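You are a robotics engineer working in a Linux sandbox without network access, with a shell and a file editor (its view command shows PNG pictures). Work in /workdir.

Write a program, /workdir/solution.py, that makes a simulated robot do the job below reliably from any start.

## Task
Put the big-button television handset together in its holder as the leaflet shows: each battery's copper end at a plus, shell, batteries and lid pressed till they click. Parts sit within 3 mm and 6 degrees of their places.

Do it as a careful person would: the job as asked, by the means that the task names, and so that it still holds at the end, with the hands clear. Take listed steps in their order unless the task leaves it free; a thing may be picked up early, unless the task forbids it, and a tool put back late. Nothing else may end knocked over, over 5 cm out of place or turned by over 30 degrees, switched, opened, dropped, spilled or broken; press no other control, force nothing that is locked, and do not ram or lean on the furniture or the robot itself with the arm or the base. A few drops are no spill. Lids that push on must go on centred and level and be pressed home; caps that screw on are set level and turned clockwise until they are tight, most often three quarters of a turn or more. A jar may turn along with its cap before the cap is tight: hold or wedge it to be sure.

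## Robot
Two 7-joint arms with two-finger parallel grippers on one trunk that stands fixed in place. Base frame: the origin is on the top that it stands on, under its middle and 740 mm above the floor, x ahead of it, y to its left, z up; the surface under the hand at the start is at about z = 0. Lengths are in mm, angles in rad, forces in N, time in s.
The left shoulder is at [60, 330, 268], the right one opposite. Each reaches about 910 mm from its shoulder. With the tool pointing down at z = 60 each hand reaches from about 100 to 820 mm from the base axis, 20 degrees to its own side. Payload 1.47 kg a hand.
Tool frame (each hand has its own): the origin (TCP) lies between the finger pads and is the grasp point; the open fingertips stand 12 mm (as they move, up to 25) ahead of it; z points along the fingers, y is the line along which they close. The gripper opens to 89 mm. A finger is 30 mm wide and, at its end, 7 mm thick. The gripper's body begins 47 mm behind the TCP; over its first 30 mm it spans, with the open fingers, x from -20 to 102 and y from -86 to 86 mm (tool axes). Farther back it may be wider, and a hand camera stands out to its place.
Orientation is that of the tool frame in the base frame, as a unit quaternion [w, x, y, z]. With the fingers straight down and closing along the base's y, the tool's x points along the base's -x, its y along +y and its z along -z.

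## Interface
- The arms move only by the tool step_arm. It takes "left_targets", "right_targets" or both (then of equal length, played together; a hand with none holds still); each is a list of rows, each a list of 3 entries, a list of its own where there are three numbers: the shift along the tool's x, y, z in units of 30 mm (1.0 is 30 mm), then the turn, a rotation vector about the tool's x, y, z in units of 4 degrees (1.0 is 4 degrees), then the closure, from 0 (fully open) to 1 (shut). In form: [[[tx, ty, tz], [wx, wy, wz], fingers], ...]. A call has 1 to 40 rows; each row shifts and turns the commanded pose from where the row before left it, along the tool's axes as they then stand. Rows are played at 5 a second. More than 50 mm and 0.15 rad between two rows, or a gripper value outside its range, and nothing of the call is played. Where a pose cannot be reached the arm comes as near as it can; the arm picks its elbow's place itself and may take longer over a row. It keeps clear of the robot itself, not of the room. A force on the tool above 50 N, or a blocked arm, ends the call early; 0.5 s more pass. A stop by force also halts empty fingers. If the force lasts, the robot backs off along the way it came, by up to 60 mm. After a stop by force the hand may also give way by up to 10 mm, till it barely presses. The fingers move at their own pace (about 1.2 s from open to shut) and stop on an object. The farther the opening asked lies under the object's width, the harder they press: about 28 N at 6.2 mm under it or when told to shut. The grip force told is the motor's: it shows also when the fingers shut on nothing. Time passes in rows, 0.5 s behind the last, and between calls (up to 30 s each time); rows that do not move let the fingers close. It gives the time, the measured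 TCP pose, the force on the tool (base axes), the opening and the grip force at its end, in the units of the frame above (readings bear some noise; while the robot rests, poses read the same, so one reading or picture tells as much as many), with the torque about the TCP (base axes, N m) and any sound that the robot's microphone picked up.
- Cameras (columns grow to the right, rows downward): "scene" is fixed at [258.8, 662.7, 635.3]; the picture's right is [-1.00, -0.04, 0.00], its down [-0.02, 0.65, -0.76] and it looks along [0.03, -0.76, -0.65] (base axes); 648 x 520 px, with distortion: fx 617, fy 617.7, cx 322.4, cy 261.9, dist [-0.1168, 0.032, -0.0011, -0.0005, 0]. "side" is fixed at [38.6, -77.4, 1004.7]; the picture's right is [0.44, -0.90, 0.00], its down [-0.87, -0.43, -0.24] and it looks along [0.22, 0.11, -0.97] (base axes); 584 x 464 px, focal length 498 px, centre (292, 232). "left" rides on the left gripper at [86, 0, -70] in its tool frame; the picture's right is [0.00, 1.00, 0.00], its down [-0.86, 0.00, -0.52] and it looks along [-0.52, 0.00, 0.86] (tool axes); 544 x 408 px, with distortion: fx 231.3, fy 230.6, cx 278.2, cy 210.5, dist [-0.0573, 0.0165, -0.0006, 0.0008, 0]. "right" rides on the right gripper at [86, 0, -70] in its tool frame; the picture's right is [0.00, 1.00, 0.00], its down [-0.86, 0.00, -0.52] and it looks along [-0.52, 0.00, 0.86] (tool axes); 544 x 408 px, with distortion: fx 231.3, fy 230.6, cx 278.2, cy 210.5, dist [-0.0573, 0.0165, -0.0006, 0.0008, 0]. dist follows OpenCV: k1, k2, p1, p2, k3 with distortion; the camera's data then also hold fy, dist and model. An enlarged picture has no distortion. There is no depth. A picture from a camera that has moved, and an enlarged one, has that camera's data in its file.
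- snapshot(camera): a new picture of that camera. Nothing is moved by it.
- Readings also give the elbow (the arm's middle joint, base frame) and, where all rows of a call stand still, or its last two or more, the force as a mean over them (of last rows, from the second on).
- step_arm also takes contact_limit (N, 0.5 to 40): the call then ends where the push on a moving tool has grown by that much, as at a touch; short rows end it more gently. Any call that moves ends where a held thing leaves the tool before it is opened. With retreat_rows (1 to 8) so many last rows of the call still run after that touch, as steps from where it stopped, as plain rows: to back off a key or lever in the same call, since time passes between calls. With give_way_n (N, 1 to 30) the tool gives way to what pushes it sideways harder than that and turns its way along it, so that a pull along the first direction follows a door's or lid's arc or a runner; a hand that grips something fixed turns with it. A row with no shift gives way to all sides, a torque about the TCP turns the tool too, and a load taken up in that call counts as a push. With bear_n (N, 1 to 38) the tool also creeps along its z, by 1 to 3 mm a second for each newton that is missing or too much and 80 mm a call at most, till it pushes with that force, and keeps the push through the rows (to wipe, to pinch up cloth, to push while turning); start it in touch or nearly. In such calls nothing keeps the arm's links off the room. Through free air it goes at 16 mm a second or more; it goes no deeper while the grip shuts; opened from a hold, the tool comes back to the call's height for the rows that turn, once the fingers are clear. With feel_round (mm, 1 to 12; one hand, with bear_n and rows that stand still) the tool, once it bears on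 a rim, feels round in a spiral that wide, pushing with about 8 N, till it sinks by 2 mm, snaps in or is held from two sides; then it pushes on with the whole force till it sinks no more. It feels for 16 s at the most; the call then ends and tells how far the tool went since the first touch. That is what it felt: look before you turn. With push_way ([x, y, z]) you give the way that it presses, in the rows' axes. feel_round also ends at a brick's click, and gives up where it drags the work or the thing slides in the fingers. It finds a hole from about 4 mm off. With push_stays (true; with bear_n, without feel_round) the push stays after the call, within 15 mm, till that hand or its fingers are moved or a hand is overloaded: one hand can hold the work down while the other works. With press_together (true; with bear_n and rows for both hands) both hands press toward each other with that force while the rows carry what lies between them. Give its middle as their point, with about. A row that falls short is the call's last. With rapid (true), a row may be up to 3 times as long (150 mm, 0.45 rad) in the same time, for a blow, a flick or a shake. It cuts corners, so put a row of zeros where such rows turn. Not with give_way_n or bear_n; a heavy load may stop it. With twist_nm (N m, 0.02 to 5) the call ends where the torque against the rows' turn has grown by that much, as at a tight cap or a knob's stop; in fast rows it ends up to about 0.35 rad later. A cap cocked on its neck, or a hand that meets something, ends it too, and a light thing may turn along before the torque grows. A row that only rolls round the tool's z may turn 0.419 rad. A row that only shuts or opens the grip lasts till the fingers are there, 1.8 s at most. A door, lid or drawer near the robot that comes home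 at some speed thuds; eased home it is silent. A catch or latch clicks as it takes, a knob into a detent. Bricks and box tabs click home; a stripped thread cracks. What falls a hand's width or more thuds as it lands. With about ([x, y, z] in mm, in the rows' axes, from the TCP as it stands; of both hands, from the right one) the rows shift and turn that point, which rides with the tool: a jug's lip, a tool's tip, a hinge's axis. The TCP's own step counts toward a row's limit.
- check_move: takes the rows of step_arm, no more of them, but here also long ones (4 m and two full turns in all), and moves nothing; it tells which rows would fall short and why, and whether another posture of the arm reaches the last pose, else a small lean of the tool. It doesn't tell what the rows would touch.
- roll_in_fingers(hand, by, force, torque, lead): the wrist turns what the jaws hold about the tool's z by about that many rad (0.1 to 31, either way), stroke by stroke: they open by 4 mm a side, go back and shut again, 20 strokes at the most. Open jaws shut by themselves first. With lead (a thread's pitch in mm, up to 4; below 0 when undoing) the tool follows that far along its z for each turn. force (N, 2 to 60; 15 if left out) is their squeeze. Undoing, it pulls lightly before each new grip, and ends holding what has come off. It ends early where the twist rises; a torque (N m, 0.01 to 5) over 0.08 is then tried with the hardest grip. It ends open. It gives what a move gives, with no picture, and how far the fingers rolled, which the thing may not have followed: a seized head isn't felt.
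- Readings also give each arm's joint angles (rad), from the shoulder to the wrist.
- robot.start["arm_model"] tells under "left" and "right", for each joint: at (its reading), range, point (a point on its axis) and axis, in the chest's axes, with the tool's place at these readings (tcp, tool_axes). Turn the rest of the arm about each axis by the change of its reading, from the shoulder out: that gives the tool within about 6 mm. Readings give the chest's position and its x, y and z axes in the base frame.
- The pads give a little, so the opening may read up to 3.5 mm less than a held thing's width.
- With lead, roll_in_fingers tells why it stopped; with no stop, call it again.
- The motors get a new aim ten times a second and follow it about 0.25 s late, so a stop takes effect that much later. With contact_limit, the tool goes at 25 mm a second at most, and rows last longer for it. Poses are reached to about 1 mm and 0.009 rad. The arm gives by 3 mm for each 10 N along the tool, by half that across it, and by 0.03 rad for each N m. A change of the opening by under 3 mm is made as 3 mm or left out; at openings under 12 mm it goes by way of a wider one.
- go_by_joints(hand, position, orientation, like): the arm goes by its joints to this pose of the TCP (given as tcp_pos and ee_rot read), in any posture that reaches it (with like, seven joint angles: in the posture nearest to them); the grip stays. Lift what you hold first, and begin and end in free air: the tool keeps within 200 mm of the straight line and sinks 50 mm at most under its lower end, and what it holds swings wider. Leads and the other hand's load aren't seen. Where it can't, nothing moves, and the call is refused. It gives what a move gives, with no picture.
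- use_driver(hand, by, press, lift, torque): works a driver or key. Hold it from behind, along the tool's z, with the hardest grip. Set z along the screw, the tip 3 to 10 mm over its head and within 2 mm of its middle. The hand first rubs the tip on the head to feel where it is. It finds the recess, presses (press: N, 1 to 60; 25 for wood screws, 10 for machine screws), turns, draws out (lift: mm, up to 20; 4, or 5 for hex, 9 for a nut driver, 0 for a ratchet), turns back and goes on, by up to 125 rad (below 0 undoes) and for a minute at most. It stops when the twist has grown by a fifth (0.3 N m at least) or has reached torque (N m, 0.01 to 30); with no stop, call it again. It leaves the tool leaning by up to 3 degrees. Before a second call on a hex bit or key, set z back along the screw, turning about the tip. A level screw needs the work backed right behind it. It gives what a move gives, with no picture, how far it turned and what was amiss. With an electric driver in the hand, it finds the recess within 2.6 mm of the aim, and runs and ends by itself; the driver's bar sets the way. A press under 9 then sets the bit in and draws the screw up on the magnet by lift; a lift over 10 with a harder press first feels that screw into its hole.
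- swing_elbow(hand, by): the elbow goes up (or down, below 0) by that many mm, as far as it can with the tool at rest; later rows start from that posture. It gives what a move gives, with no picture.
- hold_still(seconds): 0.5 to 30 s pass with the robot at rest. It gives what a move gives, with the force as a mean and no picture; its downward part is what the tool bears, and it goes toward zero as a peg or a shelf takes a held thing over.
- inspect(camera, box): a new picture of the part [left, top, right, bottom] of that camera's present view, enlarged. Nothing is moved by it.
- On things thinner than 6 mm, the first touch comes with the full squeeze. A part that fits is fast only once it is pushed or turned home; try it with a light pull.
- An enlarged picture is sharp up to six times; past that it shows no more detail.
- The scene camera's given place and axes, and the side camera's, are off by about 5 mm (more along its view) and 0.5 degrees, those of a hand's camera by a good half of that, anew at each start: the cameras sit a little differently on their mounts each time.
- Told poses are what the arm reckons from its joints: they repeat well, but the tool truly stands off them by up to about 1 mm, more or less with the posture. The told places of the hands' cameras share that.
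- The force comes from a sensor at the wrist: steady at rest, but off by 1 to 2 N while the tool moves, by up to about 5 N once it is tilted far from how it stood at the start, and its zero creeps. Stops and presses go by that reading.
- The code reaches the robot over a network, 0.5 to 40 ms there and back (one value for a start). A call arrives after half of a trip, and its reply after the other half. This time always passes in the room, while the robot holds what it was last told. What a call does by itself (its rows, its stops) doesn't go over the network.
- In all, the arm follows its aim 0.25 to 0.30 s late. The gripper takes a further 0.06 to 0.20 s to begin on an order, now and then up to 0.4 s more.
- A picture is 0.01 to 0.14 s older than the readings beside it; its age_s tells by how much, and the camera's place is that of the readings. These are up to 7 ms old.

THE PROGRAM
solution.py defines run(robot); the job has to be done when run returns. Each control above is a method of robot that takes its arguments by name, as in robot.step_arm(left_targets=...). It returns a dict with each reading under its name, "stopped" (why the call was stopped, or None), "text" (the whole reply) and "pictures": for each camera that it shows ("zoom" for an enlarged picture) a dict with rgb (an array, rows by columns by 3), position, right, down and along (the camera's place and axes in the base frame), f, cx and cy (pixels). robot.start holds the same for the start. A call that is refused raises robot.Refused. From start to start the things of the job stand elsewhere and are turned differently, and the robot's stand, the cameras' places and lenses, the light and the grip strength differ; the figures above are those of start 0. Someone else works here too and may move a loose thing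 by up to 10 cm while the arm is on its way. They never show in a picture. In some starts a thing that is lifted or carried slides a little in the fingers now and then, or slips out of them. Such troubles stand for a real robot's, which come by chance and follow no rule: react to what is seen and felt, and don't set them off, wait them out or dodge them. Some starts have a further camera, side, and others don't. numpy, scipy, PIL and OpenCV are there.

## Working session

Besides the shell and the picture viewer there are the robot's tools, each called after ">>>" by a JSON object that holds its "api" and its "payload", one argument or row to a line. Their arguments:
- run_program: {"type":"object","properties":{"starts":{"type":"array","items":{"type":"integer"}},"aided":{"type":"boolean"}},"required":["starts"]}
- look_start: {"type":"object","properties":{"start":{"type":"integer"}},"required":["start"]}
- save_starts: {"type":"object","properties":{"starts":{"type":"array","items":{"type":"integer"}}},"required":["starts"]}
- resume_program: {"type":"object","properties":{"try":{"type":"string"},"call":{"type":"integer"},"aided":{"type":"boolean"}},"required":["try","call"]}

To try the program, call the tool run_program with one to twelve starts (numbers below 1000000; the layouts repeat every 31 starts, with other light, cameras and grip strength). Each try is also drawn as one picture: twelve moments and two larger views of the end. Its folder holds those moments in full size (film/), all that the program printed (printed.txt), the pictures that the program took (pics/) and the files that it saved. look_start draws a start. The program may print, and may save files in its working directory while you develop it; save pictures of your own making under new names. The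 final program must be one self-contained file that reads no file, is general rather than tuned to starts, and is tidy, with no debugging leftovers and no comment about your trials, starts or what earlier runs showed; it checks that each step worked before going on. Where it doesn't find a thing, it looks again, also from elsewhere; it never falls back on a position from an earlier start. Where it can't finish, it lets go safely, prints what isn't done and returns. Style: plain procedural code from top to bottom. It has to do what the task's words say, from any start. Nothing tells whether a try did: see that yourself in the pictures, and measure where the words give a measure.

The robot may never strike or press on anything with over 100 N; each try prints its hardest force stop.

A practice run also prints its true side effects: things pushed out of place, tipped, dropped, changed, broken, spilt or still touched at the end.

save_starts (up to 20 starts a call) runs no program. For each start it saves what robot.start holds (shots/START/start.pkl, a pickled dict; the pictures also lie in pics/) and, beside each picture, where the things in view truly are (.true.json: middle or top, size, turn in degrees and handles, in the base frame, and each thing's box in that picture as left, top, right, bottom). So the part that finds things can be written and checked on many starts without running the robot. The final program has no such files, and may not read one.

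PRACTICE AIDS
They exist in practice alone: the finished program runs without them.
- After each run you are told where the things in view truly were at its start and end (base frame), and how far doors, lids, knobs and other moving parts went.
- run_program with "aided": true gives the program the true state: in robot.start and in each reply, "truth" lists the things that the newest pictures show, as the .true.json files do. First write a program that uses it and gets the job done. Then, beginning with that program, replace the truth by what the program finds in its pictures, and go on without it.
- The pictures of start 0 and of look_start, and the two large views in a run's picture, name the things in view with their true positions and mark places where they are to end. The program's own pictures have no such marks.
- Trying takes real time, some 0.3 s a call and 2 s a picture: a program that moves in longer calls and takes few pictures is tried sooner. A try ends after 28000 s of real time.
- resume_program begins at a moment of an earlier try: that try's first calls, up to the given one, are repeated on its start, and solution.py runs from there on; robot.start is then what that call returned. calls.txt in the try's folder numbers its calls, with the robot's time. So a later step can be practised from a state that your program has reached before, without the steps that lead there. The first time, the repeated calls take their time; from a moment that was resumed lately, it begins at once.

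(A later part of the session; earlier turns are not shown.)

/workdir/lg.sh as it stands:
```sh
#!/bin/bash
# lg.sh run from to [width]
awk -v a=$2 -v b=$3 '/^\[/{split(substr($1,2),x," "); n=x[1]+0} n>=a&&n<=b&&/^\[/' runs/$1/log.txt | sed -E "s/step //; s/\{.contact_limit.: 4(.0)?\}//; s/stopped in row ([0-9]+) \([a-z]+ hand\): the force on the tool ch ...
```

```bash
cd /workdir; cat src/e_find.py src/f_look.py; ls start0 start0/pics shots | head -40
```

```text
# ---------------------------------------------------------------- finding things

def height_of(part):
    """The height in its own frame at which a part shows its colour."""
    return 0.0 if part.model is BATTERY else min(part.model[0].top + 2, 20)


def on_level(view, pixels, z):
    """The points at height z that the view shows at these pixels."""
    matrix = np.vstack([np.c_[np.diag(view.focal), view.centre], (0, 0, 1)])
    lens = np.zeros(5) if view.dist is None else np.array(view.dist, float)
    rays = cv2.undistortPoints(np.array(pixels, float).reshape(-1, 1, 2), matrix, lens)[:, 0]
    rays = np.c_[rays, np.ones(len(rays))] @ view.pose[:3, :3].T
    return view.pose[:3, 3] + rays * ((z - view.pose[2, 3]) / np.minimum(rays[:, 2:], -0.05))


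def in_work_area(view, point):
    """Whether a point lies on the table before the leaflet and is not behind the fingers or the robot's mast."""
    for model, frame in [*view.in_front, (MAST, np.eye(4))]:
        if hidden(apply(inv(frame), [point]), apply(inv(frame), view.pose[:3, 3]), model)[0]:
            return False
    if job.bench is None:
        return norm(point) < 1000
    if min(norm(point[:2] - column) for column in SHOULDER.values()) < 75:
        return False
    x, y, _ = apply(inv(job.bench), point)
    return -460 < x < 400 and -380 < y < (330 if x < -200 else 175 if x < 245 else 135)


def colour_masks(view, part):
    """Where the view has about the part's colour, at several thresholds; the grey parts are a little bluish."""
    white = np.median(view.smooth[:250].reshape(-1, 3), 0).astype(np.float32)
    hue, saturation, value = cv2.split(cv2.cvtColor(view.rgb / white, cv2.COLOR_RGB2HSV))
    if part.colour is not None:
        near = abs(wrap(hue - part.colour[0])) < (28 if part.model is BOARD else 13)
        return [near & (saturation > share * part.colour[1]) for share in (0.3, 0.5, 0.75, 0.9)]
    bands = [(0, high) for high in (0.45, 0.55, 0.65, 0.75)]
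    if part.trail:
        bands += [(low, low + 0.33) for low in (0.3, 0.37, 0.44, 0.52, 0.6)]
    red, _, blue = cv2.split(view.smooth / white)
    shades = [(low < value) & (value < high) for low, high in bands]
    shades += [(blue > ratio * red) & (blue < 0.9) for ratio in (1.07, 1.14)]
    return [(saturation < 0.28) & shade for shade in shades]


def has_colour(view, part, frame):
    """Whether the view shows a small part's colour where that part would be."""
    points, _, tints = visible_edges(view, part.model, frame)
    inside = (points[(tints != WOOD).any(1)] + (0, 0, height_of(part))) / 2
    columns, rows = project(view, apply(frame, inside)).astype(int).T
    return len(points) > 30 and np.any(colour_masks(view, part), 0)[rows, columns].mean() > 0.5


def patches(view, part):
    """Frames of the patches in the view that have about the part's colour and size, the likeliest first."""
    found, astray = [], bool(part.trail)
    thinnest = 1 + 2 * (part.patch[1] // 20) * astray
    for mask in colour_masks(view, part):
        mask = cv2.morphologyEx(mask.astype(np.uint8), cv2.MORPH_OPEN, np.ones((thinnest, thinnest)))
        for contour in cv2.findContours(mask, cv2.RETR_LIST, cv2.CHAIN_APPROX_SIMPLE)[0]:
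            if cv2.contourArea(contour, True) < -6:
                outline = on_level(view, contour, part.rest + height_of(part))[:, :2].astype(np.float32)
                centre, size, angle = cv2.minAreaRect(outline)
                misfit = abs((np.sort(size)[::-1] - part.patch) / (9 + 0.14 * part.patch)).max()
                filled = cv2.contourArea(outline) / (size[0] * size[1] + 1)
                if misfit < 1 + 0.6 * astray and filled > 0.55 and in_work_area(view, np.array([*centre, part.rest])):
                    found.append((misfit - filled, pose((*centre, part.rest), angle + 90 * (size[0] < size[1]))))
    frames = []
    for misfit, frame in sorted(found, key=lambda entry: entry[0]):
        if all(norm(frame[:3, 3] - other[:3, 3]) > 9 for other in frames):
            frames.append(frame)
    return frames


def along_sight(picture, point, z):
    """The point at height z that the picture shows in the same spot as the given one."""
    eye = picture.pose[:3, 3]
    return eye + (point - eye) * (z - eye[2]) / (point[2] - eye[2])


def lying(picture, part, frame, z, roll=0.0, pitch=0.0):
    """The frame of a part that shows where the given one does, but lies at that height and tilt."""
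    middle = (0, 0, height_of(part))
    tilted = pose(along_sight(picture, apply(frame, middle), z + middle[2]), yaw_of(frame), pitch)
    return tilted @ twist(turn=(np.radians(roll), 0, 0)) @ inv(pose(middle))


def plain_lies(picture, part, frame):
    """The ways in which a part that is laid out or set down may lie, each with its freedom."""
    ways = [(z, 0) for z in {part.rest, part.foot}]
    if part.model is BATTERY:
        ways += [(13.25, 0), (9.9, 12.7), (9.9, -12.7)]
    depth = 5 if part is job.shell else 0.15
    return [(lying(picture, part, frame, z, 0, slope), (5, 5, depth + bool(slope), 0.01, 0.1 + bool(slope), 10))
            for z, slope in ways]


def stray_lies(picture, part, frame):
    """The ways in which a part that has fallen may lie, each with its freedom."""
    roll, pitch = np.minimum(900 / part.patch[::-1], 25) * (part.model is not BATTERY, 1)
    tilts = set(product((0, roll, -roll), (0, pitch, -pitch)))
    if part.button:
        tilts |= {(180, 0), *[tilt for angle in (68, -68, 120, -120) for tilt in ((angle, 0), (0, angle))]}
        levels = (0, 19)
    else:
        tilts |= {(2 * roll, 0), (-2 * roll, 0), (0, 2 * pitch), (0, -2 * pitch)}
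        levels = (0, 12, 24, 42) if job.back.seated else (0, 12, 24)
    frames = [frame] + [lying(picture, part, frame, part.foot + z, *tilt) for z, tilt in product(levels, tilts)]
    return [(frame, (6, 6, 10, roll + 0.01, pitch, 15)) for frame in frames]


def match(pictures, part, frame, turns, span):
    """The best fit of a part that lies within span mm of the frame, turned about so far; gives frame and share."""
    def likeliest(lies):
        found = []
        for lie, freedom in lies(pictures[0], part, frame):
            middle = pose(apply(lie, (0, 0, height_of(part))))
            frames = [middle @ pose(yaw=turn) @ inv(middle) @ lie for turn in turns]
            found.append((*search(pictures[0], part.model, frames, span), freedom))
        return sorted(found, key=lambda entry: -entry[1])[:14]

    fits = [fit(pictures, part.model, found, freedom, 2.2) for found, _, freedom in likeliest(plain_lies)]
    for found, _, freedom in likeliest(stray_lies) if part.trail else []:
        found, _ = fit(pictures, part.model, found, freedom, 2.2 + 0.02 * part.patch[0])
        found, share = fit(pictures, part.model, found, freedom, 2.2)
        fits.append((found, share - 0.05))
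    return max(fits, key=lambda entry: entry[1])


def identify(view, part, patch, slack=0):
    """Fits the part to an enlarged picture of a patch, or of what lies near it; gives its frame and share."""
    span = 7 + 0.02 * part.patch[0] + slack
    picture = enlarge(view, apply(patch, (0, 0, height_of(part))), 1.2 * part.patch[0] + 26 + 2 * span)
    turns = range(0, part.symmetry, 10)
    if part.model is BATTERY and not slack:
        return max((match([picture], part, patch @ pose(yaw=turn) @ pose((5, 0, 0)), range(-12, 13, 4), span)
                    for turn in (0, 180)), key=lambda entry: entry[1])
    if not (part.button or part.model is BATTERY):
        skews = range(-15, 16, 3) if slack else range(-6, 7, 2)
        turns = [turn + skew for turn in range(0, part.symmetry, 180) for skew in skews]
    return match([picture], part, patch, turns, span)


def level(frame):
    return pose((*frame[:2, 3], 0), yaw_of(frame))


def search_views():
    """Views in which to look for the holder: those of the start, then new ones from high up."""
    yield from [job.first_views[name] for name in ("scene", "right", "left", "side") if name in job.first_views]
    for way in (-45, 0, 45):
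        for hand in SIDE:
            yaw = way * SIDE[hand]
            go(hand, hand_pose((*(SHOULDER[hand] + 380 * pose(yaw=yaw)[:2, 0]), 330), yaw), 330)
            yield snapshot(hand)
            yield snapshot("scene")


def shell_in(view):
    """The front shell's frame as the view shows it, or None."""
    for patch in patches(view, job.shell)[:3]:
        frame, share = identify(view, job.shell, patch)
        if share > 0.5:
            return frame
    return None


def find_holder():
    for view in search_views():
        frame = shell_in(view)
        if frame is not None:
            job.bench = level(frame)
            return
    raise Unfinished("the front shell was not found")


def close_ups(part, frame, span=0):
    """Enlarged pictures of a part that is taken to be at that frame."""
    span = max(span, min(part.patch[0] + 40, 110))
    return [enlarge(hand_view(job.hand), apply(frame, (*spot, height_of(part))), span) for spot in part.spots]


def shell_model():
    """What there is to see of the front shell."""
    return [hole for hole, part in zip(HOLES, job.parts) if not part.seated] + RIM + POSTS


def calibrate(hand):
    """Finds how the hand's camera really sits, and the shell's true place, from views of the shell."""
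    job.mount[hand] = (np.eye(4), 1.0)
    model, middle = shell_model(), pose((0, 0, 17))
    out = job.bench[:2, 3] - SHOULDER[hand]
    shots = []
    for wound, distance, sight in ((40, 260, (-0.3, 0, 1)), (100, 170, (-0.6, 0.35, 1)), (200, 170, (-0.5, -0.3, 1)),
                                   (150, 220, (-0.2, 0.3, 1))):
        yaw = np.degrees(np.arctan2(out[1], out[0])) + SIDE[hand] * wound
        views = [viewpoint(apply(job.bench, (0, 0, 17)), distance, yaw + turn, 0, sight)
                 for turn in (0, 15, -15, 30, -30, 45, -45)]
        go(hand, min(views, key=lambda frame: max(strain(hand, frame), 10)), 100)
        if not shots and len(job.mount) == 1:
            seen = shell_in(snapshot(hand))
            job.bench = job.bench if seen is None else level(seen)
        pictures = close_ups(job.shell, job.bench)
        frame, _ = search(pictures[0], model, [lying(pictures[0], job.shell, job.bench, z) for z in (-7, 0, 7)], 8)
        for _ in range(2):
            frame, share = fit(pictures, model, frame, (5, 5, 5, 1, 1, 2), 2.5)
        if share > 0.55:
            shots.append((pictures, frame))
    if len(shots) < 2:
        del job.mount[hand]
        return

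    def misfit(x):
        errors = [x / (3, 3, 4, 0.4, 0.4, 0.4, 0.5, 50, 50, 0.7, 50)]
        for pictures, frame in shots:
            seen = inv(pictures[0].pose) @ frame @ middle
            seen[2, 3] *= 1 + x[6] / 100
            error = inv(job.bench @ pose(x[7:10], x[10]) @ middle) @ pictures[0].pose @ twist(
                x[:3], np.radians(x[3:6])) @ seen
            errors += [error[:3, 3] / 0.2, np.degrees(turn_of(error)) / (0.2, 0.2, 0.06)]
        return np.concatenate(errors)

    job.bench = level(job.bench)
    x = least_squares(misfit, np.zeros(11)).x
    job.mount[hand] = (twist(x[:3], np.radians(x[3:6])), 1 + x[6] / 100)
    job.shell.place = job.bench = job.bench @ pose(x[7:10], x[10])


def use(hand):
    """Makes this the working hand."""
    if hand != job.hand:
        park(OTHER[hand])
        job.hand = hand


def calibrate_hands():
    """Calibrates the camera of each hand that reaches the holder, the nearer one last."""
    for hand in sorted(SIDE, key=lambda hand: -norm(job.bench[:2, 3] - SHOULDER[hand])):
        if min(strain(hand, job.bench @ hand_pose((0, 0, 100), yaw)) for yaw in range(0, 360, 90)) < 10:
            use(hand)
            calibrate(hand)
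    if not job.mount:
        raise Unfinished("no hand's camera shows the front shell")
    if job.hand not in job.mount:
        use(*job.mount)


def off_holder(frame):
    return (abs(apply(inv(job.bench), frame[:3, 3])[:2]) > (111, 41)).any()


def is_new(part, frame):
    """Whether what shows at that frame is not another part, whose place is known."""
    return all(norm(frame[:3, 3] - other.place[:3, 3]) > 7 for other in job.parts
               if other.place is not None and (other.model is part.model or not other.seated))


def pick_out(view, part, guesses):
    """The frame at which the view shows a missing part, at a patch or near one of the guesses, or None."""
    spots = [patch for patch in patches(view, part) if is_new(part, patch) and (part.trail or off_holder(patch))]
    best, most = None, 0.58
    for spot, slack in [*product(spots[:4], [0]), *product(guesses, [6])]:
        frame, share = identify(view, part, spot, slack)
        if share > most and is_new(part, frame) and (part.patch[0] > 100 or has_colour(view, part, frame)):
            best, most = frame, share
        if most > 0.72:
            break
    return best


def blind(frame, point):
    """Whether the robot's mast hides the point from the camera of a hand at that pose."""
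    return hidden(np.array([point]), apply(frame, CAMERA), MAST)[0]


def look_down(point, distance, heading):
    """Has the working hand look down on the point, along the heading if that is easy; tells whether it can."""
    def cost(frame):
        return effort(job.hand, frame) + 10 * abs(np.sin(np.radians(yaw_of(frame) - heading)))

    job.closure[job.hand] = 0.0
    views = [viewpoint(point, distance, heading + turn, lean) for turn in range(0, 360, 30) for lean in (15, 0, -15)]
    for view in sorted(views, key=cost):
        if strain(job.hand, view) < 100 and not blind(view, point) and in_reach(job.hand, view, 100):
            return go(job.hand, view, 100)
    return False


def survey(part):
    """Makes sure, from close by, of a part that has been found astray; forgets its trail if it lies as if set down."""
    frame, part.place = part.place, None
    if look_down(apply(frame, (0, 0, height_of(part))), 140 + 0.45 * part.patch[0], yaw_of(frame) + 90):
        frame, share = identify(hand_view(job.hand), part, frame)
        if share > (0.55 if part.button else 0.7) and is_new(part, frame):
            part.place = frame
            if frame[2, 2] > 0.9999 and min(abs(frame[2, 3] - z) for z in (part.rest, part.foot)) < 0.5:
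                part.trail = []


def look_for(part):
    """Looks where a part may have fallen, then over the table from one place after another, till it shows."""
    across = yaw_of(job.bench) + 90
    looks = [(apply(job.bench, (*spot, 0)), 340, across, []) for spot in (
        (0, -120), (0, 60), (-190, -20), (190, -60), (-170, -170), (60, -220), (-200, 130), (0, 0))]
    if part.trail:
        middle = np.mean([frame[:3, 3] for frame in part.trail], 0)
        guesses = [] if part.button else part.trail
        looks = [(middle, 220 + 0.4 * part.patch[0], heading, guesses) for heading in (across, across + 90)] + looks
    for hand, (point, distance, heading, guesses) in product(sorted(job.mount, key=job.hand.__ne__), looks):
        use(hand)
        if not look_down(point, distance, heading):
            continue
        view = snapshot(hand)
        for other in job.parts:
            if other.place is None:
                other.place = pick_out(view, other, guesses if other is part else [])
        if part.place is not None and part.trail:
            survey(part)
        if part.place is not None:
            return
    if part.trail:
        raise Unfinished(f"the {part.name} was not found")
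    lose(part, [job.bench])
    look_for(part)


def lose(part, frames):
    """Notes that a part may have fallen near those frames."""
    part.place, part.trail = None, []
    for frame in frames:
        spot = raised(level(frame), part.foot + (40 if job.back.seated else 15))
        if all(norm(spot[:3, 3] - other[:3, 3]) > 12 for other in part.trail):
            part.trail.append(spot)
shots:
0
1
10
11
12
13
14
15
16
17
18
19
2
20
21
22
23
24
25
26
27
28
29
3
30
4
5
6
7
8
9

start0:
pics

start0/pics:
000_left.json
000_left.png
000_right.json
```

```bash
cd /workdir; ./lg.sh 086_start208 60 300 190 | grep -v "slid\|set_opening\|measure_base\|sits_well\|locate" | head -120
```

```text
[61 60s] r go/hover 2 (40.82,12.09,81.22 y-90.23 t0.1,-0.1) F [-0.1 -0.8 0.4] o 37.5 J-0.3,0.5,0.2 
[62 60s] fit#35 seen_seated ROCKER 0.90 (41.11,12.21,11.10 y178.67 t-0.0,0.0) d (-0.63,-0.15,0.10 y-1.26 t-0.0,0.0)
[64 62s] r go/look_down 6 (-0.39,-38.36,241.72 y-89.70 t-15.0,0.2) F [0.7 0. 0.3] o 88.7 J-0.2,0.3,0.2 
[66 62s] fit#36 identify ROCKER 0.21 (112.41,10.93,-0.08 y91.50 t-0.0,-0.0) d (-0.55,8.97,0.00 y0.36 t-0.0,-0.0)
[67 62s] fit#37 identify ROCKER 0.19 (-16.21,-209.64,-0.08 y76.75 t-0.0,0.0) d (-5.08,8.90,0.00 y15.56 t-0.0,0.0)
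[68 62s] fit#38 identify SQUARE 0.46 (230.69,-89.96,-0.08 y87.70 t-0.0,-0.0) d (-0.01,0.93,-0.00 y-3.64 t-0.0,-0.0)
[70 64s] r go/look_down 5 (0.37,9.79,249.72 y-89.82 t14.8,-0.0) F [-0.3 -0.7 0.5] o 88.7 J-0.4,0.1,0.2 
[72 64s] fit#39 identify ROCKER 0.33 (311.37,73.64,-0.08 y-173.19 t-0.0,0.0) d (-1.92,-0.56,0.00 y5.83 t-0.0,0.0)
[73 64s] fit#40 identify ROUND 0.86 (-145.74,111.35,-0.07 y-112.20 t-0.0,-0.0) d (0.41,0.38,0.01 y68.51 t-0.0,-0.0)
[74 64s] fit#41 identify SQUARE 0.87 (-209.07,106.85,-0.08 y132.94 t0.0,0.0) d (0.58,0.71,0.00 y0.68 t0.0,0.0)
[75 64s] fit#42 identify SQUARE 0.84 (-141.04,65.47,-0.07 y176.34 t-0.0,-0.0) d (-0.01,0.28,0.00 y-3.30 t-0.0,-0.0)
[76 64s] fit#43 identify BOARD 0.97 (-4.92,105.43,11.88 y-2.48 t-0.0,-0.0) d (-0.06,0.25,-0.04 y179.98 t-0.0,-0.0)
[78 67s] r go/look_down 5 (-190.23,-3.79,253.42 y-90.12 t0.0,0.3) F [-0.2 -0.3 -0.3] o 88.7 J-0.3,-0.2,0.4 
[80 67s] fit#44 identify ROCKER 0.83 (-282.42,6.47,-0.06 y122.17 t-0.0,0.0) d (-0.68,2.37,0.01 y-1.29 t-0.0,0.0)
[81 67s] ==== plan second rocker right 180 (0, 0, 0) (-282.42,6.47,-0.06 y122.17 t-0.0,0.0)
[82 69s] r go/hover 7 (-282.84,6.35,69.62 y-57.65 t0.1,-0.3) F [-0.1 -0.6 0.6] o 27.6 J-0.1,-0.0,0.5 
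[84 72s] r creep/grasp 14 (-282.41,6.91,34.32 y-58.13 t0.1,-0.3) F [-0.6 -0.3 0.7] o 21.7 J-0.1,0.1,0.5 
[86 78s] r go/put_in 20 (40.75,-13.51,57.92 y179.93 t0.4,0.2) F [-0.5 -0.3 0.6] o 7.8 J-0.2,0.5,0.1 
[89 80s] r creep/lower_in 5 (40.97,-11.88,48.42 y-179.92 t-0.0,-0.1) F [-0.2 -0.6 0.7] o 7.8 J-0.2,0.5,0.1 
[92 84s] r go/hover 2 (41.46,-12.94,81.42 y179.93 t0.1,-0.1) F [ 0. -0.7 0.1] o 31.6 J-0.2,0.5,0.1 
[93 84s] fit#49 seen_seated ROCKER 0.82 (40.20,-12.42,11.03 y0.28 t-0.1,-0.1) d (-0.45,0.20,0.03 y0.30 t-0.1,-0.1)
[94 84s] ==== plan round button right 270 (0, 0, 0) (-145.74,111.35,-0.07 y-112.20 t-0.0,-0.0)
[95 86s] r go/hover 7 (-146.17,111.43,69.52 y157.85 t-0.1,0.1) F [-0.1 -0.5 0.8] o 27.6 J0.2,0.4,0.1 
[97 89s] r creep/grasp 13 (-146.73,111.29,35.12 y156.87 t-0.2,-0.0) F [-0.4 -0.7 0.5] o 21.7 J0.2,0.5,0.1 
[99 94s] r go/put_in 15 (73.48,10.45,56.72 y179.93 t-0.3,-0.0) F [-0.2 -0.5 0.4] o 7.8 J-0.2,0.7,0.1 
[102 96s] r creep/lower_in 5 (72.99,11.23,49.12 y179.93 t-0.3,-0.0) F [ 0.2 -0.5 0.3] o 7.8 J-0.2,0.7,0.1 
[105 99s] r go/hover 2 (73.49,11.16,80.62 y-179.92 t0.2,0.3) F [ 0.2 -0.7 0.1] o 31.6 J-0.2,0.6,0.1 
[106 99s] fit#54 seen_seated ROUND 0.91 (73.16,10.94,11.10 y-90.88 t0.0,-0.1) d (0.14,-0.29,0.10 y-0.83 t0.0,-0.1)
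[107 99s] ==== plan orange button right 90 (0, 0, 0) (-209.07,106.85,-0.08 y132.94 t0.0,0.0)
[108 102s] r go/hover 9 (-209.54,106.36,69.82 y-137.10 t0.0,0.2) F [ 0.1 -0.9 0.4] o 27.6 J-0.0,0.3,0.4 
[110 105s] r creep/grasp 14 (-208.83,107.91,34.02 y-137.21 t0.0,0.2) F [ 0.1 -0.6 0.7] o 21.7 J0.0,0.4,0.3 
[112 110s] r go/put_in 13 (-29.25,12.91,55.12 y-179.71 t0.0,0.1) F [-0.1 -0.4 0.4] o 8.1 J-0.2,0.4,0.1 
[115 112s] r creep/lower_in 5 (-28.97,13.05,48.82 y-179.71 t-0.0,-0.0) F [-0.5 -0.5 0.4] o 8.1 J-0.2,0.4,0.1 
[118 115s] r go/hover 2 (-29.33,12.41,80.52 y179.67 t-0.0,-0.0) F [ 0.3 -0.5 0.3] o 31.6 J-0.2,0.4,0.1 
[119 115s] fit#59 seen_seated SQUARE 0.89 (-29.90,12.73,11.03 y89.22 t-0.1,0.0) d (0.22,0.01,0.03 y-0.71 t-0.1,0.0)
[120 115s] ==== plan green button right 0 (0, 0, 0) (-185.81,-132.15,-0.07 y173.86 t-0.0,-0.0)
[121 118s] r go/hover 7 (-185.69,-133.27,68.92 y173.93 t0.0,-0.3) F [-0.3 -0.5 0.5] o 27.6 J-0.2,-0.2,0.1 
[123 121s] r creep/grasp 14 (-185.05,-131.65,34.92 y173.93 t0.0,-0.3) F [-0.4 -0.8 0.7] o 21.7 J-0.2,-0.1,0.1 
[125 126s] r go/put_in 13 (-30.03,-12.26,56.42 y179.93 t0.2,-0.1) F [-0.2 -0.6 0.3] o 8.1 J-0.2,0.4,0.1 
[128 127s] r creep/lower_in 5 (-29.46,-12.27,48.52 y179.93 t-0.2,0.2) F [-0.2 -0.2 0.6] o 8.1 J-0.2,0.4,0.1 
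[131 131s] r go/hover 2 (-29.46,-11.98,80.12 y179.93 t-0.2,0.2) F [-0.3 -0.7 0.3] o 31.6 J-0.2,0.3,0.1 
[132 131s] fit#64 seen_seated SQUARE 0.87 (-30.12,-12.57,11.12 y-179.50 t0.0,0.0) d (0.33,0.02,0.12 y0.46 t0.0,0.0)
[133 131s] ==== plan yellow button right 0 (0, 0, 0) (-274.01,-52.06,-0.07 y175.81 t0.0,-0.0)
[134 133s] r go/hover 8 (-274.44,-52.43,69.72 y175.82 t0.1,-0.0) F [-0.5 -0.3 0.7] o 27.6 J0.0,-0.2,0.3 
[136 137s] r creep/grasp 14 (-273.72,-51.16,34.12 y175.82 t0.1,-0.0) F [-0.1 -0.6 0.4] o 21.7 J0.0,-0.0,0.3 
[138 141s] r go/put_in 14 (-57.54,11.99,55.32 y179.82 t-0.1,-0.5) F [ 0. -0.7 0.3] o 7.8 J-0.1,0.4,0.2 
[141 143s] r creep/lower_in 5 (-57.61,12.20,48.52 y179.82 t-0.0,0.3) F [-0.4 -0.2 0.7] o 7.8 J-0.1,0.4,0.1 
[144 147s] r go/hover 2 (-58.03,12.35,80.32 y-179.56 t-0.4,-0.1) F [-0.2 -0.4 0.2] o 31.6 J-0.1,0.3,0.2 
[145 147s] fit#69 seen_seated SQUARE 0.88 (-57.75,12.14,11.01 y178.45 t0.0,0.0) d (-0.30,0.28,0.02 y-1.70 t0.0,0.0)
[146 147s] ==== plan blue button right 0 (0, 0, 0) (-141.04,65.47,-0.07 y176.34 t-0.0,-0.0)
[147 149s] r go/hover 5 (-141.48,64.89,69.52 y176.54 t0.1,-0.0) F [-0.1 -0.6 0.6] o 27.6 J0.0,0.3,0.2 
[149 153s] r creep/grasp 14 (-140.98,65.95,34.92 y176.54 t0.1,-0.0) F [-0.4 -0.5 0.1] o 21.7 J-0.0,0.4,0.2 
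[151 156s] r go/put_in 9 (-58.03,-12.47,56.52 y-179.71 t0.0,0.1) F [-0.1 0. 0.4] o 7.8 J-0.2,0.3,0.2 
[154 158s] r creep/lower_in 5 (-57.89,-12.47,49.02 y-179.71 t0.0,0.1) F [-0.4 -0.7 -0.1] o 7.8 J-0.2,0.3,0.2 
[157 162s] r go/hover 2 (-57.75,-12.90,80.62 y-179.71 t0.0,0.1) F [-0.3 0.1 0.1] o 31.6 J-0.2,0.3,0.2 
[158 162s] fit#74 seen_seated SQUARE 0.87 (-57.93,-12.40,11.09 y179.62 t0.0,0.0) d (0.01,-0.35,0.09 y-0.44 t0.0,0.0)
[160 166s] r go/look_down 16 (0.77,0.17,140.22 y-90.10 t-14.7,-0.1) F [ 0.2 -0.1 0.2] o 88.7 J-0.3,0.5,0.3 
[161 166s] fit#75 seen_seated BIG 0.79 (2.46,-0.58,10.96 y92.12 t0.0,-0.0) d (-0.40,-0.40,-0.04 y2.06 t0.0,-0.0)
[162 166s] fit#76 seen_seated ROCKER 0.87 (40.43,12.08,10.98 y178.75 t-0.0,0.0) d (-0.38,0.28,-0.02 y-1.31 t-0.0,0.0)
[163 166s] fit#77 seen_seated ROCKER 0.86 (40.06,-12.69,10.97 y0.14 t0.0,-0.0) d (-0.01,-0.05,-0.03 y0.08 t0.0,-0.0)
[164 166s] fit#78 seen_seated ROUND 0.89 (73.15,11.05,11.07 y-90.95 t0.0,0.0) d (-0.16,0.10,0.07 y-1.01 t0.0,0.0)
[165 166s] fit#79 seen_seated SQUARE 0.87 (-29.87,12.21,11.01 y89.24 t-0.0,0.0) d (-0.07,-0.08,0.02 y-0.82 t-0.0,0.0)
[166 166s] fit#80 seen_seated SQUARE 0.89 (-29.92,-12.70,11.00 y-179.64 t0.0,0.0) d (-0.01,-0.01,0.01 y0.30 t0.0,0.0)
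[167 166s] fit#81 seen_seated SQUARE 0.85 (-57.62,11.84,11.02 y178.45 t0.0,0.0) d (-0.33,0.42,0.02 y-1.61 t0.0,0.0)
[168 166s] fit#82 seen_seated SQUARE 0.86 (-57.80,-12.86,10.99 y179.72 t0.0,0.0) d (-0.13,0.12,-0.01 y-0.34 t0.0,0.0)
[169 166s] ==== plan circuit board right 0 (0, 0, 0) (-4.92,105.43,11.88 y-2.48 t-0.0,-0.0)
[170 170s] r go/hover 15 (-1.71,-0.17,90.52 y0.08 t-0.1,0.0) F [-0.1 -0.2 0.3] o 59.5 J-0.6,0.5,0.6 
[173 171s] swin r straighten/go/hover 0 (-1.92,-0.10,90.62 y0.08 t-0.1,0.0) F [-0.4 -0.3 0.4] o 59.5 J-0.5,0.4,0.5 {'hand': 'right', 'by': 300} 
[174 173s] r go/hover 5 (-6.67,105.62,75.62 y-2.43 t0.1,-0.0) F [-0.3 -0.4 0.3] o 35.6 J-0.3,0.7,0.4 
[177 176s] r creep/grasp 13 (-6.53,105.20,40.12 y-2.43 t0.1,-0.0) F [-0.8 -0.7 0.5] o 29.4 J-0.3,0.7,0.4 
[179 179s] swin r straighten/go/put_in 0 (-6.81,105.48,40.22 y-2.43 t0.1,-0.0) F [-0.4 -0.5 0.3] o 16.1 J-0.1,0.7,0.2 {'hand': 'right', 'by': 300} 
[180 181s] r go/put_in 9 (-2.49,0.04,66.32 y-0.28 t-0.1,0.1) F [ 0.2 0.1 -0.2] o 16.1 J-0.3,0.5,0.3 
[183 183s] r creep/lower_in 7 (-1.92,0.32,55.42 y0.29 t0.0,0.1) F [ 0. -0.7 0.9] o 16.1 J-0.3,0.5,0.3 
[186 187s] r go/hover 2 (-1.36,-0.53,90.22 y0.29 t0.0,0.1) F [-0.1 -0.5 -0.3] o 40.0 J-0.4,0.4,0.3 
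[188 187s] fit#87 seen_seated BOARD 0.92 (-0.08,0.26,26.95 y0.44 t-0.1,0.0) d (-0.32,0.31,-0.04 y0.32 t-0.1,0.0)
[189 187s] ==== plan back shell right 180 (0, 0, 0) (9.57,-206.30,-0.05 y8.82 t-0.0,0.0)
[190 192s] r go/hover 24 (0.48,-0.25,86.12 y179.82 t0.1,-0.0) F [-0.7 -0.1 0. ] o 60.1 J0.1,0.4,-0.2 
[193 195s] r go/hover 7 (8.93,-206.96,62.52 y-171.40 t0.1,-0.0) F [-0.3 -0.7 0.5] o 76.0 J-0.1,0.2,-0.3 
[196 198s] r creep/grasp 13 (8.51,-204.98,27.92 y-171.15 t0.1,-0.0) F [-0.3 -0.6 0.3] o 70.1 J-0.2,0.3,-0.3 
[198 203s] r go/put_in 14 (0.77,0.46,68.62 y-179.71 t-0.1,0.1) F [-0.3 -0.4 -0.3] o 56.1 J0.1,0.5,-0.2 
[201 206s] r creep/lower_in 10 (0.70,1.23,54.62 y-179.71 t-0.1,0.1) F [-0.1 -0.6 -0.1] o 56.1 J0.1,0.5,-0.2 TOUCH 10
[202 207s] r bear/lower_in 5 (1.19,0.88,52.32 y-179.71 t0.1,-0.0) F [-3.9 -0.4 5.4] o 56.1 J0.1,0.5,-0.2 {'bear_n': 6} 
[205 211s] r go/hover 2 (-0.44,0.10,86.42 y-179.81 t0.1,-0.1) F [-0.4 -0.6 -0.3] o 80.0 J0.1,0.4,-0.2 
[207 211s] fit#92 seen_seated BACK 0.92 (0.59,0.81,23.39 y0.56 t-0.1,-0.0) d (0.48,0.47,0.40 y0.17 t-0.1,-0.0)
[209 214s] r go/touch 3 (0.13,1.09,110.32 y-179.20 t0.1,-0.0) F [-0.7 -0.8 0.3] o 0.0 J0.1,0.4,-0.2 
[210 218s] r creep/touch/press_home 15 (0.34,0.74,68.62 y-179.20 t0.1,-0.0) F [-0.6 -1. 1. ] o 0.0 J0.1,0.4,-0.2 TOUCH 15
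[211 220s] r bear/press_home 8 (0.70,1.09,68.32 y-179.30 t0.1,-0.0) F [-6.8 -0.4 12. ] o 0.0 J0.1,0.5,-0.2 {'bear_n': 12} 
[212 222s] r bear/press_home 8 (0.56,1.38,67.02 y-179.30 t-0.0,-0.1) F [-13.5 0.2 22.9] o 0.0 J0.1,0.5,-0.2 {'bear_n': 22} {'heard': 'snap'}
[215 228s] r go/look_down 16 (-49.85,-20.42,113.82 y-90.09 t-14.7,0.0) F [-0.2 -0.1 -0.3] o 88.7 J0.0,0.3,-0.0 
[217 228s] plus 0.35828823
[217 228s] plus -0.3743129
[218 228s] ==== plan first battery right 180 (0, 0, 0) (234.60,-108.53,5.16 y86.09 t0.0,0.0)
[219 232s] r go/hover 15 (-47.69,-7.55,94.82 y-179.56 t-0.2,0.2) F [-0.6 -0.4 -0.2] o 60.1 J0.1,0.3,-0.2 
[221 236s] r go/hover 13 (234.82,-108.20,63.22 y-93.67 t-0.1,-0.0) F [-0.2 -0.5 0.5] o 30.7 J-0.4,1.0,0.0 
[223 239s] r creep/grasp 13 (234.04,-108.69,27.32 y-94.29 t-0.1,-0.0) F [-0.2 -0.7 0.2] o 18.0 J-0.4,1.0,0.0 
[225 245s] r go/put_in 18 (-48.82,-6.28,75.52 y-179.56 t0.3,0.0) F [-0.4 -0.8 -0.4] o 10.5 J0.1,0.3,-0.2 
[227 246s] r creep/lower_in 4 (-48.32,-6.35,69.32 y-179.56 t0.3,0.0) F [-0.5 -0.6 -0.1] o 10.5 J0.1,0.3,-0.2 
[230 250s] r go/hover 2 (-48.40,-7.27,94.42 y-179.56 t-0.1,-0.3) F [-0.5 -0.7 0.3] o 34.4 J0.1,0.3,-0.2 
[231 250s] fit#99 seen_seated BATTERY 0.67 (-48.96,-6.50,37.27 y0.06 t0.0,-0.0) d (-0.49,0.36,0.03 y-0.36 t0.0,0.0)
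[233 252s] r go/touch 2 (-48.82,-6.28,109.72 y179.82 t-0.1,0.0) F [ 0.4 -1. 0.2] o 0.0 J0.1,0.3,-0.2 
[234 256s] r creep/touch/press_home 15 (-48.96,-6.42,66.32 y179.82 t-0.1,0.0) F [-0.2 -0.8 0.6] o 0.0 J0.1,0.3,-0.2 TOUCH 15
[235 258s] r bear/press_home 8 (-48.46,-5.64,65.82 y179.82 t0.0,0.0) F [-5. -0.4 11.6] o 0.0 J0.1,0.3,-0.2 {'bear_n': 12} {'heard': 'snap'}
[237 259s] ==== plan second battery right 90 (0, 0, 0) (173.57,-152.69,13.16 y-5.39 t-0.0,0.0)
[238 263s] r go/hover 13 (-48.29,7.37,92.42 y-89.61 t-0.2,0.2) F [-0.4 -0.5 -0.1] o 60.1 J-0.1,0.3,0.0 
[240 269s] r go/hover 26 (173.90,-151.88,68.62 y84.73 t-0.2,0.2) F [-0.3 -0.6 0.1] o 63.9 J-0.1,0.8,-0.5 
[242 272s] r creep/grasp 13 (172.27,-151.80,33.42 y84.48 t-0.0,0.1) F [-0.1 -0.2 -0.1] o 50.8 J-0.1,0.8,-0.5 
[244 275s] swin r straighten/go/put_in 0 (172.41,-152.09,33.62 y84.48 t-0.0,-0.0) F [-0.5 -0.9 0.3] o 44.3 J-0.1,0.8,-0.4 {'hand': 'right', 'by': 300} 
[245 281s] r go/put_in 28 (-48.50,7.02,73.52 y-89.50 t0.1,0.3) F [-0.6 -0.7 0.2] o 44.3 J-0.2,0.3,0.2 
[247 282s] r creep/lower_in 4 (-48.50,6.88,66.92 y-89.61 t0.1,0.3) F [-0.1 -0.4 0.6] o 44.3 J-0.2,0.4,0.2 
[250 286s] r go/hover 2 (-48.78,7.16,92.92 y-89.61 t-0.3,-0.1) F [-0.5 -0.7 -0.2] o 67.6 J-0.2,0.3,0.2 
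[251 286s] fit#104 seen_seated BATTERY 0.63 (-47.27,7.19,37.19 y-179.55 t-0.0,0.0) d (-1.24,-0.13,-0.04 y-0.07 t-0.0,0.0)
[253 291s] r go/touch 13 (-47.09,7.01,109.62 y-179.45 t-0.1,-0.1) F [-0.4 -0.6 -0.5] o 0.0 J0.0,0.3,-0.0 
[254 295s] r creep/touch/press_home 15 (-46.73,7.51,66.22 y-179.35 t-0.3,-0.0) F [-0.9 -1. 0.8] o 0.0 J0.0,0.4,-0.0 TOUCH 15
[255 297s] r bear/press_home 8 (-46.02,8.92,66.02 y-179.30 t-0.0,-0.1) F [-5.9 0.9 13.1] o 0.0 J0.0,0.4,-0.0 {'bear_n': 12} {'heard': 'snap'}
[257 298s] ==== plan battery lid right 0 (0, 0, 0) (184.52,-43.53,17.74 y174.51 t0.0,0.0)
[258 300s] r go/hover 2 (-48.73,0.44,100.42 y-179.35 t0.0,-0.3) F [-0.2 -0.5 -0.2] o 49.6 J0.0,0.3,-0.0 
[260 302s] r go/hover 7 (184.15,-44.07,75.62 y174.54 t-0.0,-0.0) F [-0.3 -0.9 -0.2] o 64.8 J-0.2,0.9,-0.1 
[262 305s] r creep/grasp 14 (182.81,-42.72,39.82 y174.54 t-0.0,-0.0) F [-0.3 -0.8 0.1] o 58.9 J-0.2,0.9,-0.1 
[264 311s] r go/put_in 14 (-48.87,0.16,75.92 y-179.20 t-0.0,0.3) F [-0.2 -0.6 0.1] o 45.0 J0.0,0.3,-0.1 
[266 313s] r creep/lower_in 7 (-48.73,0.16,66.82 y-179.20 t0.0,0.1) F [-0.6 -1.1 0.6] o 45.0 J0.0,0.3,-0.1 TOUCH 7
```

```bash
cd /workdir; cp solution.py dev_086.py; cat > solution.py <<'EOF'
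def run(robot):
    robot.hold_still(seconds=0.5)
EOF
tail -22 runs/086_start208/calls.txt; ./lg.sh 086_start208 266 300 190
```

```text
255 297.0 s step_arm
256 298.4 s step_arm
257 298.8 s check_move
258 299.8 s step_arm
259 299.8 s inspect
260 301.8 s step_arm
261 301.9 s inspect
262 305.4 s step_arm
263 307.3 s step_arm
264 310.7 s step_arm
265 310.7 s inspect
266 312.8 s step_arm
267 313.9 s step_arm
268 315.3 s step_arm
269 316.3 s step_arm
270 316.3 s inspect
271 318.1 s step_arm
272 319.1 s step_arm
273 322.4 s step_arm
274 324.6 s step_arm
275 325.9 s step_arm
276 334.5 s step_arm
[266 313s] r creep/lower_in 7 (-48.73,0.16,66.82 y-179.20 t0.0,0.1) F [-0.6 -1.1 0.6] o 45.0 J0.0,0.3,-0.1 TOUCH 7
[267 314s] r set_opening/let_go/put_i 1 (-48.73,0.16,66.72 y-179.20 t-0.0,0.3) F [-0.3 -1.2 0. ] o 52.7 J0.0,0.3,-0.1 
[268 315s] r slide/lift/let_go 4 (-48.45,0.58,97.22 y-179.20 t0.0,0.1) F [-0.3 -1.1 0. ] o 52.7 J0.0,0.3,-0.1 
[269 316s] r go/hover 2 (-49.09,0.09,100.52 y-179.71 t0.1,0.1) F [-0.5 -0.8 -0.1] o 68.8 J0.0,0.3,-0.1 
[270 316s] fit#109 seen_seated LID 0.91 (-48.57,0.64,43.10 y-179.17 t0.2,-0.0) d (0.07,-0.59,0.11 y0.37 t0.2,-0.0)
[271 318s] r set_opening/touch/press_ 1 (-48.66,0.37,100.22 y-179.71 t0.1,0.1) F [-0.1 -1. 0. ] o 0.0 J0.0,0.3,-0.1 
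[272 319s] r go/touch 2 (-48.80,0.51,113.72 y-179.20 t0.1,-0.0) F [-0.3 -1. 0.1] o 0.0 J0.0,0.3,-0.1 
[273 322s] r creep/touch/press_home 15 (-48.38,0.94,72.92 y-179.20 t0.0,0.1) F [-0.2 -0.8 0.8] o 0.0 J0.0,0.3,-0.1 TOUCH 14
[274 325s] r bear/press_home 8 (-48.59,1.29,71.52 y-179.20 t0.1,0.1) F [-4.6 -0.6 11.3] o 0.0 J0.0,0.3,-0.1 {'bear_n': 12} {'heard': 'snap'}
[275 326s] r slide/lift/press_home 4 (-48.45,-0.41,95.02 y-179.20 t0.1,-0.0) F [-0.3 -0.7 -0.2] o 0.0 J0.0,0.3,-0.1 
[276 334s] r go/park 40 (-598.50,-23.31,302.52 y89.88 t0.0,0.0) F [-0.2 -0.9 0.1] o 0.0 J1.1,-0.4,0.1 
```

>>> {"api": "resume_program", "payload": {
  "try": "086_start208",
  "call": 188
}}

```text
start 208: the program ran to its end; ended at 188 s after 1 calls; force stops 0; side effects: none; picture: runs/087_start208/film.png
truly, at the start (base frame, mm): round button middle [573.0, -196.0, 8.0], turned 111.0 degrees; rocker button middle [402.0, -174.0, 8.0], turned 77.0 degrees; rocker button middle [472.0, -197.0, 8.0], turned 162.0 degrees; big round button middle [449.0, -286.0, 8.0], turned 46.0 degrees; square button middle [525.0, -154.0, 8.0], turned -2.0 degrees; square button middle [373.0, -340.0, 8.0], turned -51.0 degrees; square button middle [367.0, -221.0, 8.0], turned -139.0 degrees; square button middle [544.0, -232.0, 8.0], turned 42.0 degrees; circuit board middle [668.0, -300.0, 17.0], turned -48.0 degrees; handset back shell middle [459.0, -531.0, 10.0], turned -36.0 degrees; copper-ended battery middle [613.0, -609.0, 13.0], turned -50.0 degrees; copper-ended battery middle [687.0, -620.0, 5.0], turned 41.0 degrees; battery lid middle [697.0, -538.0, 18.0], turned -50.0 degrees; handset front shell middle [598.0, -378.0, 24.0], turned -45.0 degrees; handset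 leaflet middle [763.0, -170.0, 133.0], turned -44.0 degrees; battery rest middle [658.0, -570.0, 9.0], turned -50.0 degrees
truly, at the end (base frame, mm): round button middle [657.0, -421.0, 19.0], turned 134.0 degrees; rocker button middle [617.0, -415.0, 19.0], turned -45.0 degrees; rocker button middle [635.0, -397.0, 19.0], turned 134.0 degrees; big round button middle [599.0, -380.0, 19.0], turned 56.0 degrees; square button middle [585.0, -348.0, 19.0], turned -46.0 degrees; square button middle [567.0, -365.0, 19.0], turned -44.0 degrees; square button middle [565.0, -329.0, 19.0], turned -136.0 degrees; square button middle [547.0, -346.0, 19.0], turned 45.0 degrees; circuit board middle [597.0, -378.0, 32.0], turned -45.0 degrees; handset back shell middle [459.0, -531.0, 10.0], turned -36.0 degrees; copper-ended battery middle [613.0, -609.0, 13.0], turned -50.0 degrees; copper-ended battery middle [687.0, -620.0, 5.0], turned 41.0 degrees; battery lid middle [697.0, -538.0, 18.0], turned -50.0 degrees; handset front shell middle [597.0, -378.0, 24.0], turned -45.0 degrees; ribbed rest middle [668.0, -300.0, 6.0], turned -48.0 degrees; battery rest middle [658.0, -570.0, 9.0], turned -50.0 degrees
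```

>>> {"api": "resume_program", "payload": {
  "try": "086_start208",
  "call": 168
}}

```text
start 208: the program ran to its end; ended at 167 s after 1 calls; force stops 0; side effects: none; picture: runs/088_start208/film.png
truly, at the start (base frame, mm): round button middle [573.0, -196.0, 8.0], turned 111.0 degrees; rocker button middle [402.0, -174.0, 8.0], turned 77.0 degrees; rocker button middle [472.0, -197.0, 8.0], turned 162.0 degrees; big round button middle [449.0, -286.0, 8.0], turned 46.0 degrees; square button middle [525.0, -154.0, 8.0], turned -2.0 degrees; square button middle [373.0, -340.0, 8.0], turned -51.0 degrees; square button middle [367.0, -221.0, 8.0], turned -139.0 degrees; square button middle [544.0, -232.0, 8.0], turned 42.0 degrees; circuit board middle [668.0, -300.0, 17.0], turned -48.0 degrees; handset back shell middle [459.0, -531.0, 10.0], turned -36.0 degrees; copper-ended battery middle [613.0, -609.0, 13.0], turned -50.0 degrees; copper-ended battery middle [687.0, -620.0, 5.0], turned 41.0 degrees; battery lid middle [697.0, -538.0, 18.0], turned -50.0 degrees; handset front shell middle [598.0, -378.0, 24.0], turned -45.0 degrees; handset leaflet middle [763.0, -170.0, 133.0], turned -44.0 degrees; battery rest middle [658.0, -570.0, 9.0], turned -50.0 degrees
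truly, at the end (base frame, mm): round button middle [657.0, -422.0, 19.0], turned 134.0 degrees; rocker button middle [617.0, -415.0, 19.0], turned -45.0 degrees; rocker button middle [635.0, -398.0, 19.0], turned 134.0 degrees; big round button middle [599.0, -380.0, 19.0], turned 56.0 degrees; square button middle [585.0, -348.0, 19.0], turned -46.0 degrees; square button middle [567.0, -366.0, 19.0], turned -45.0 degrees; square button middle [565.0, -329.0, 19.0], turned -137.0 degrees; square button middle [548.0, -346.0, 19.0], turned 45.0 degrees; circuit board middle [668.0, -300.0, 17.0], turned -48.0 degrees; handset back shell middle [459.0, -531.0, 10.0], turned -36.0 degrees; copper-ended battery middle [613.0, -609.0, 13.0], turned -50.0 degrees; copper-ended battery middle [687.0, -620.0, 5.0], turned 41.0 degrees; battery lid middle [697.0, -538.0, 18.0], turned -50.0 degrees; handset front shell middle [597.0, -378.0, 24.0], turned -45.0 degrees; ribbed rest middle [668.0, -300.0, 6.0], turned -48.0 degrees; battery rest middle [658.0, -570.0, 9.0], turned -50.0 degrees
```

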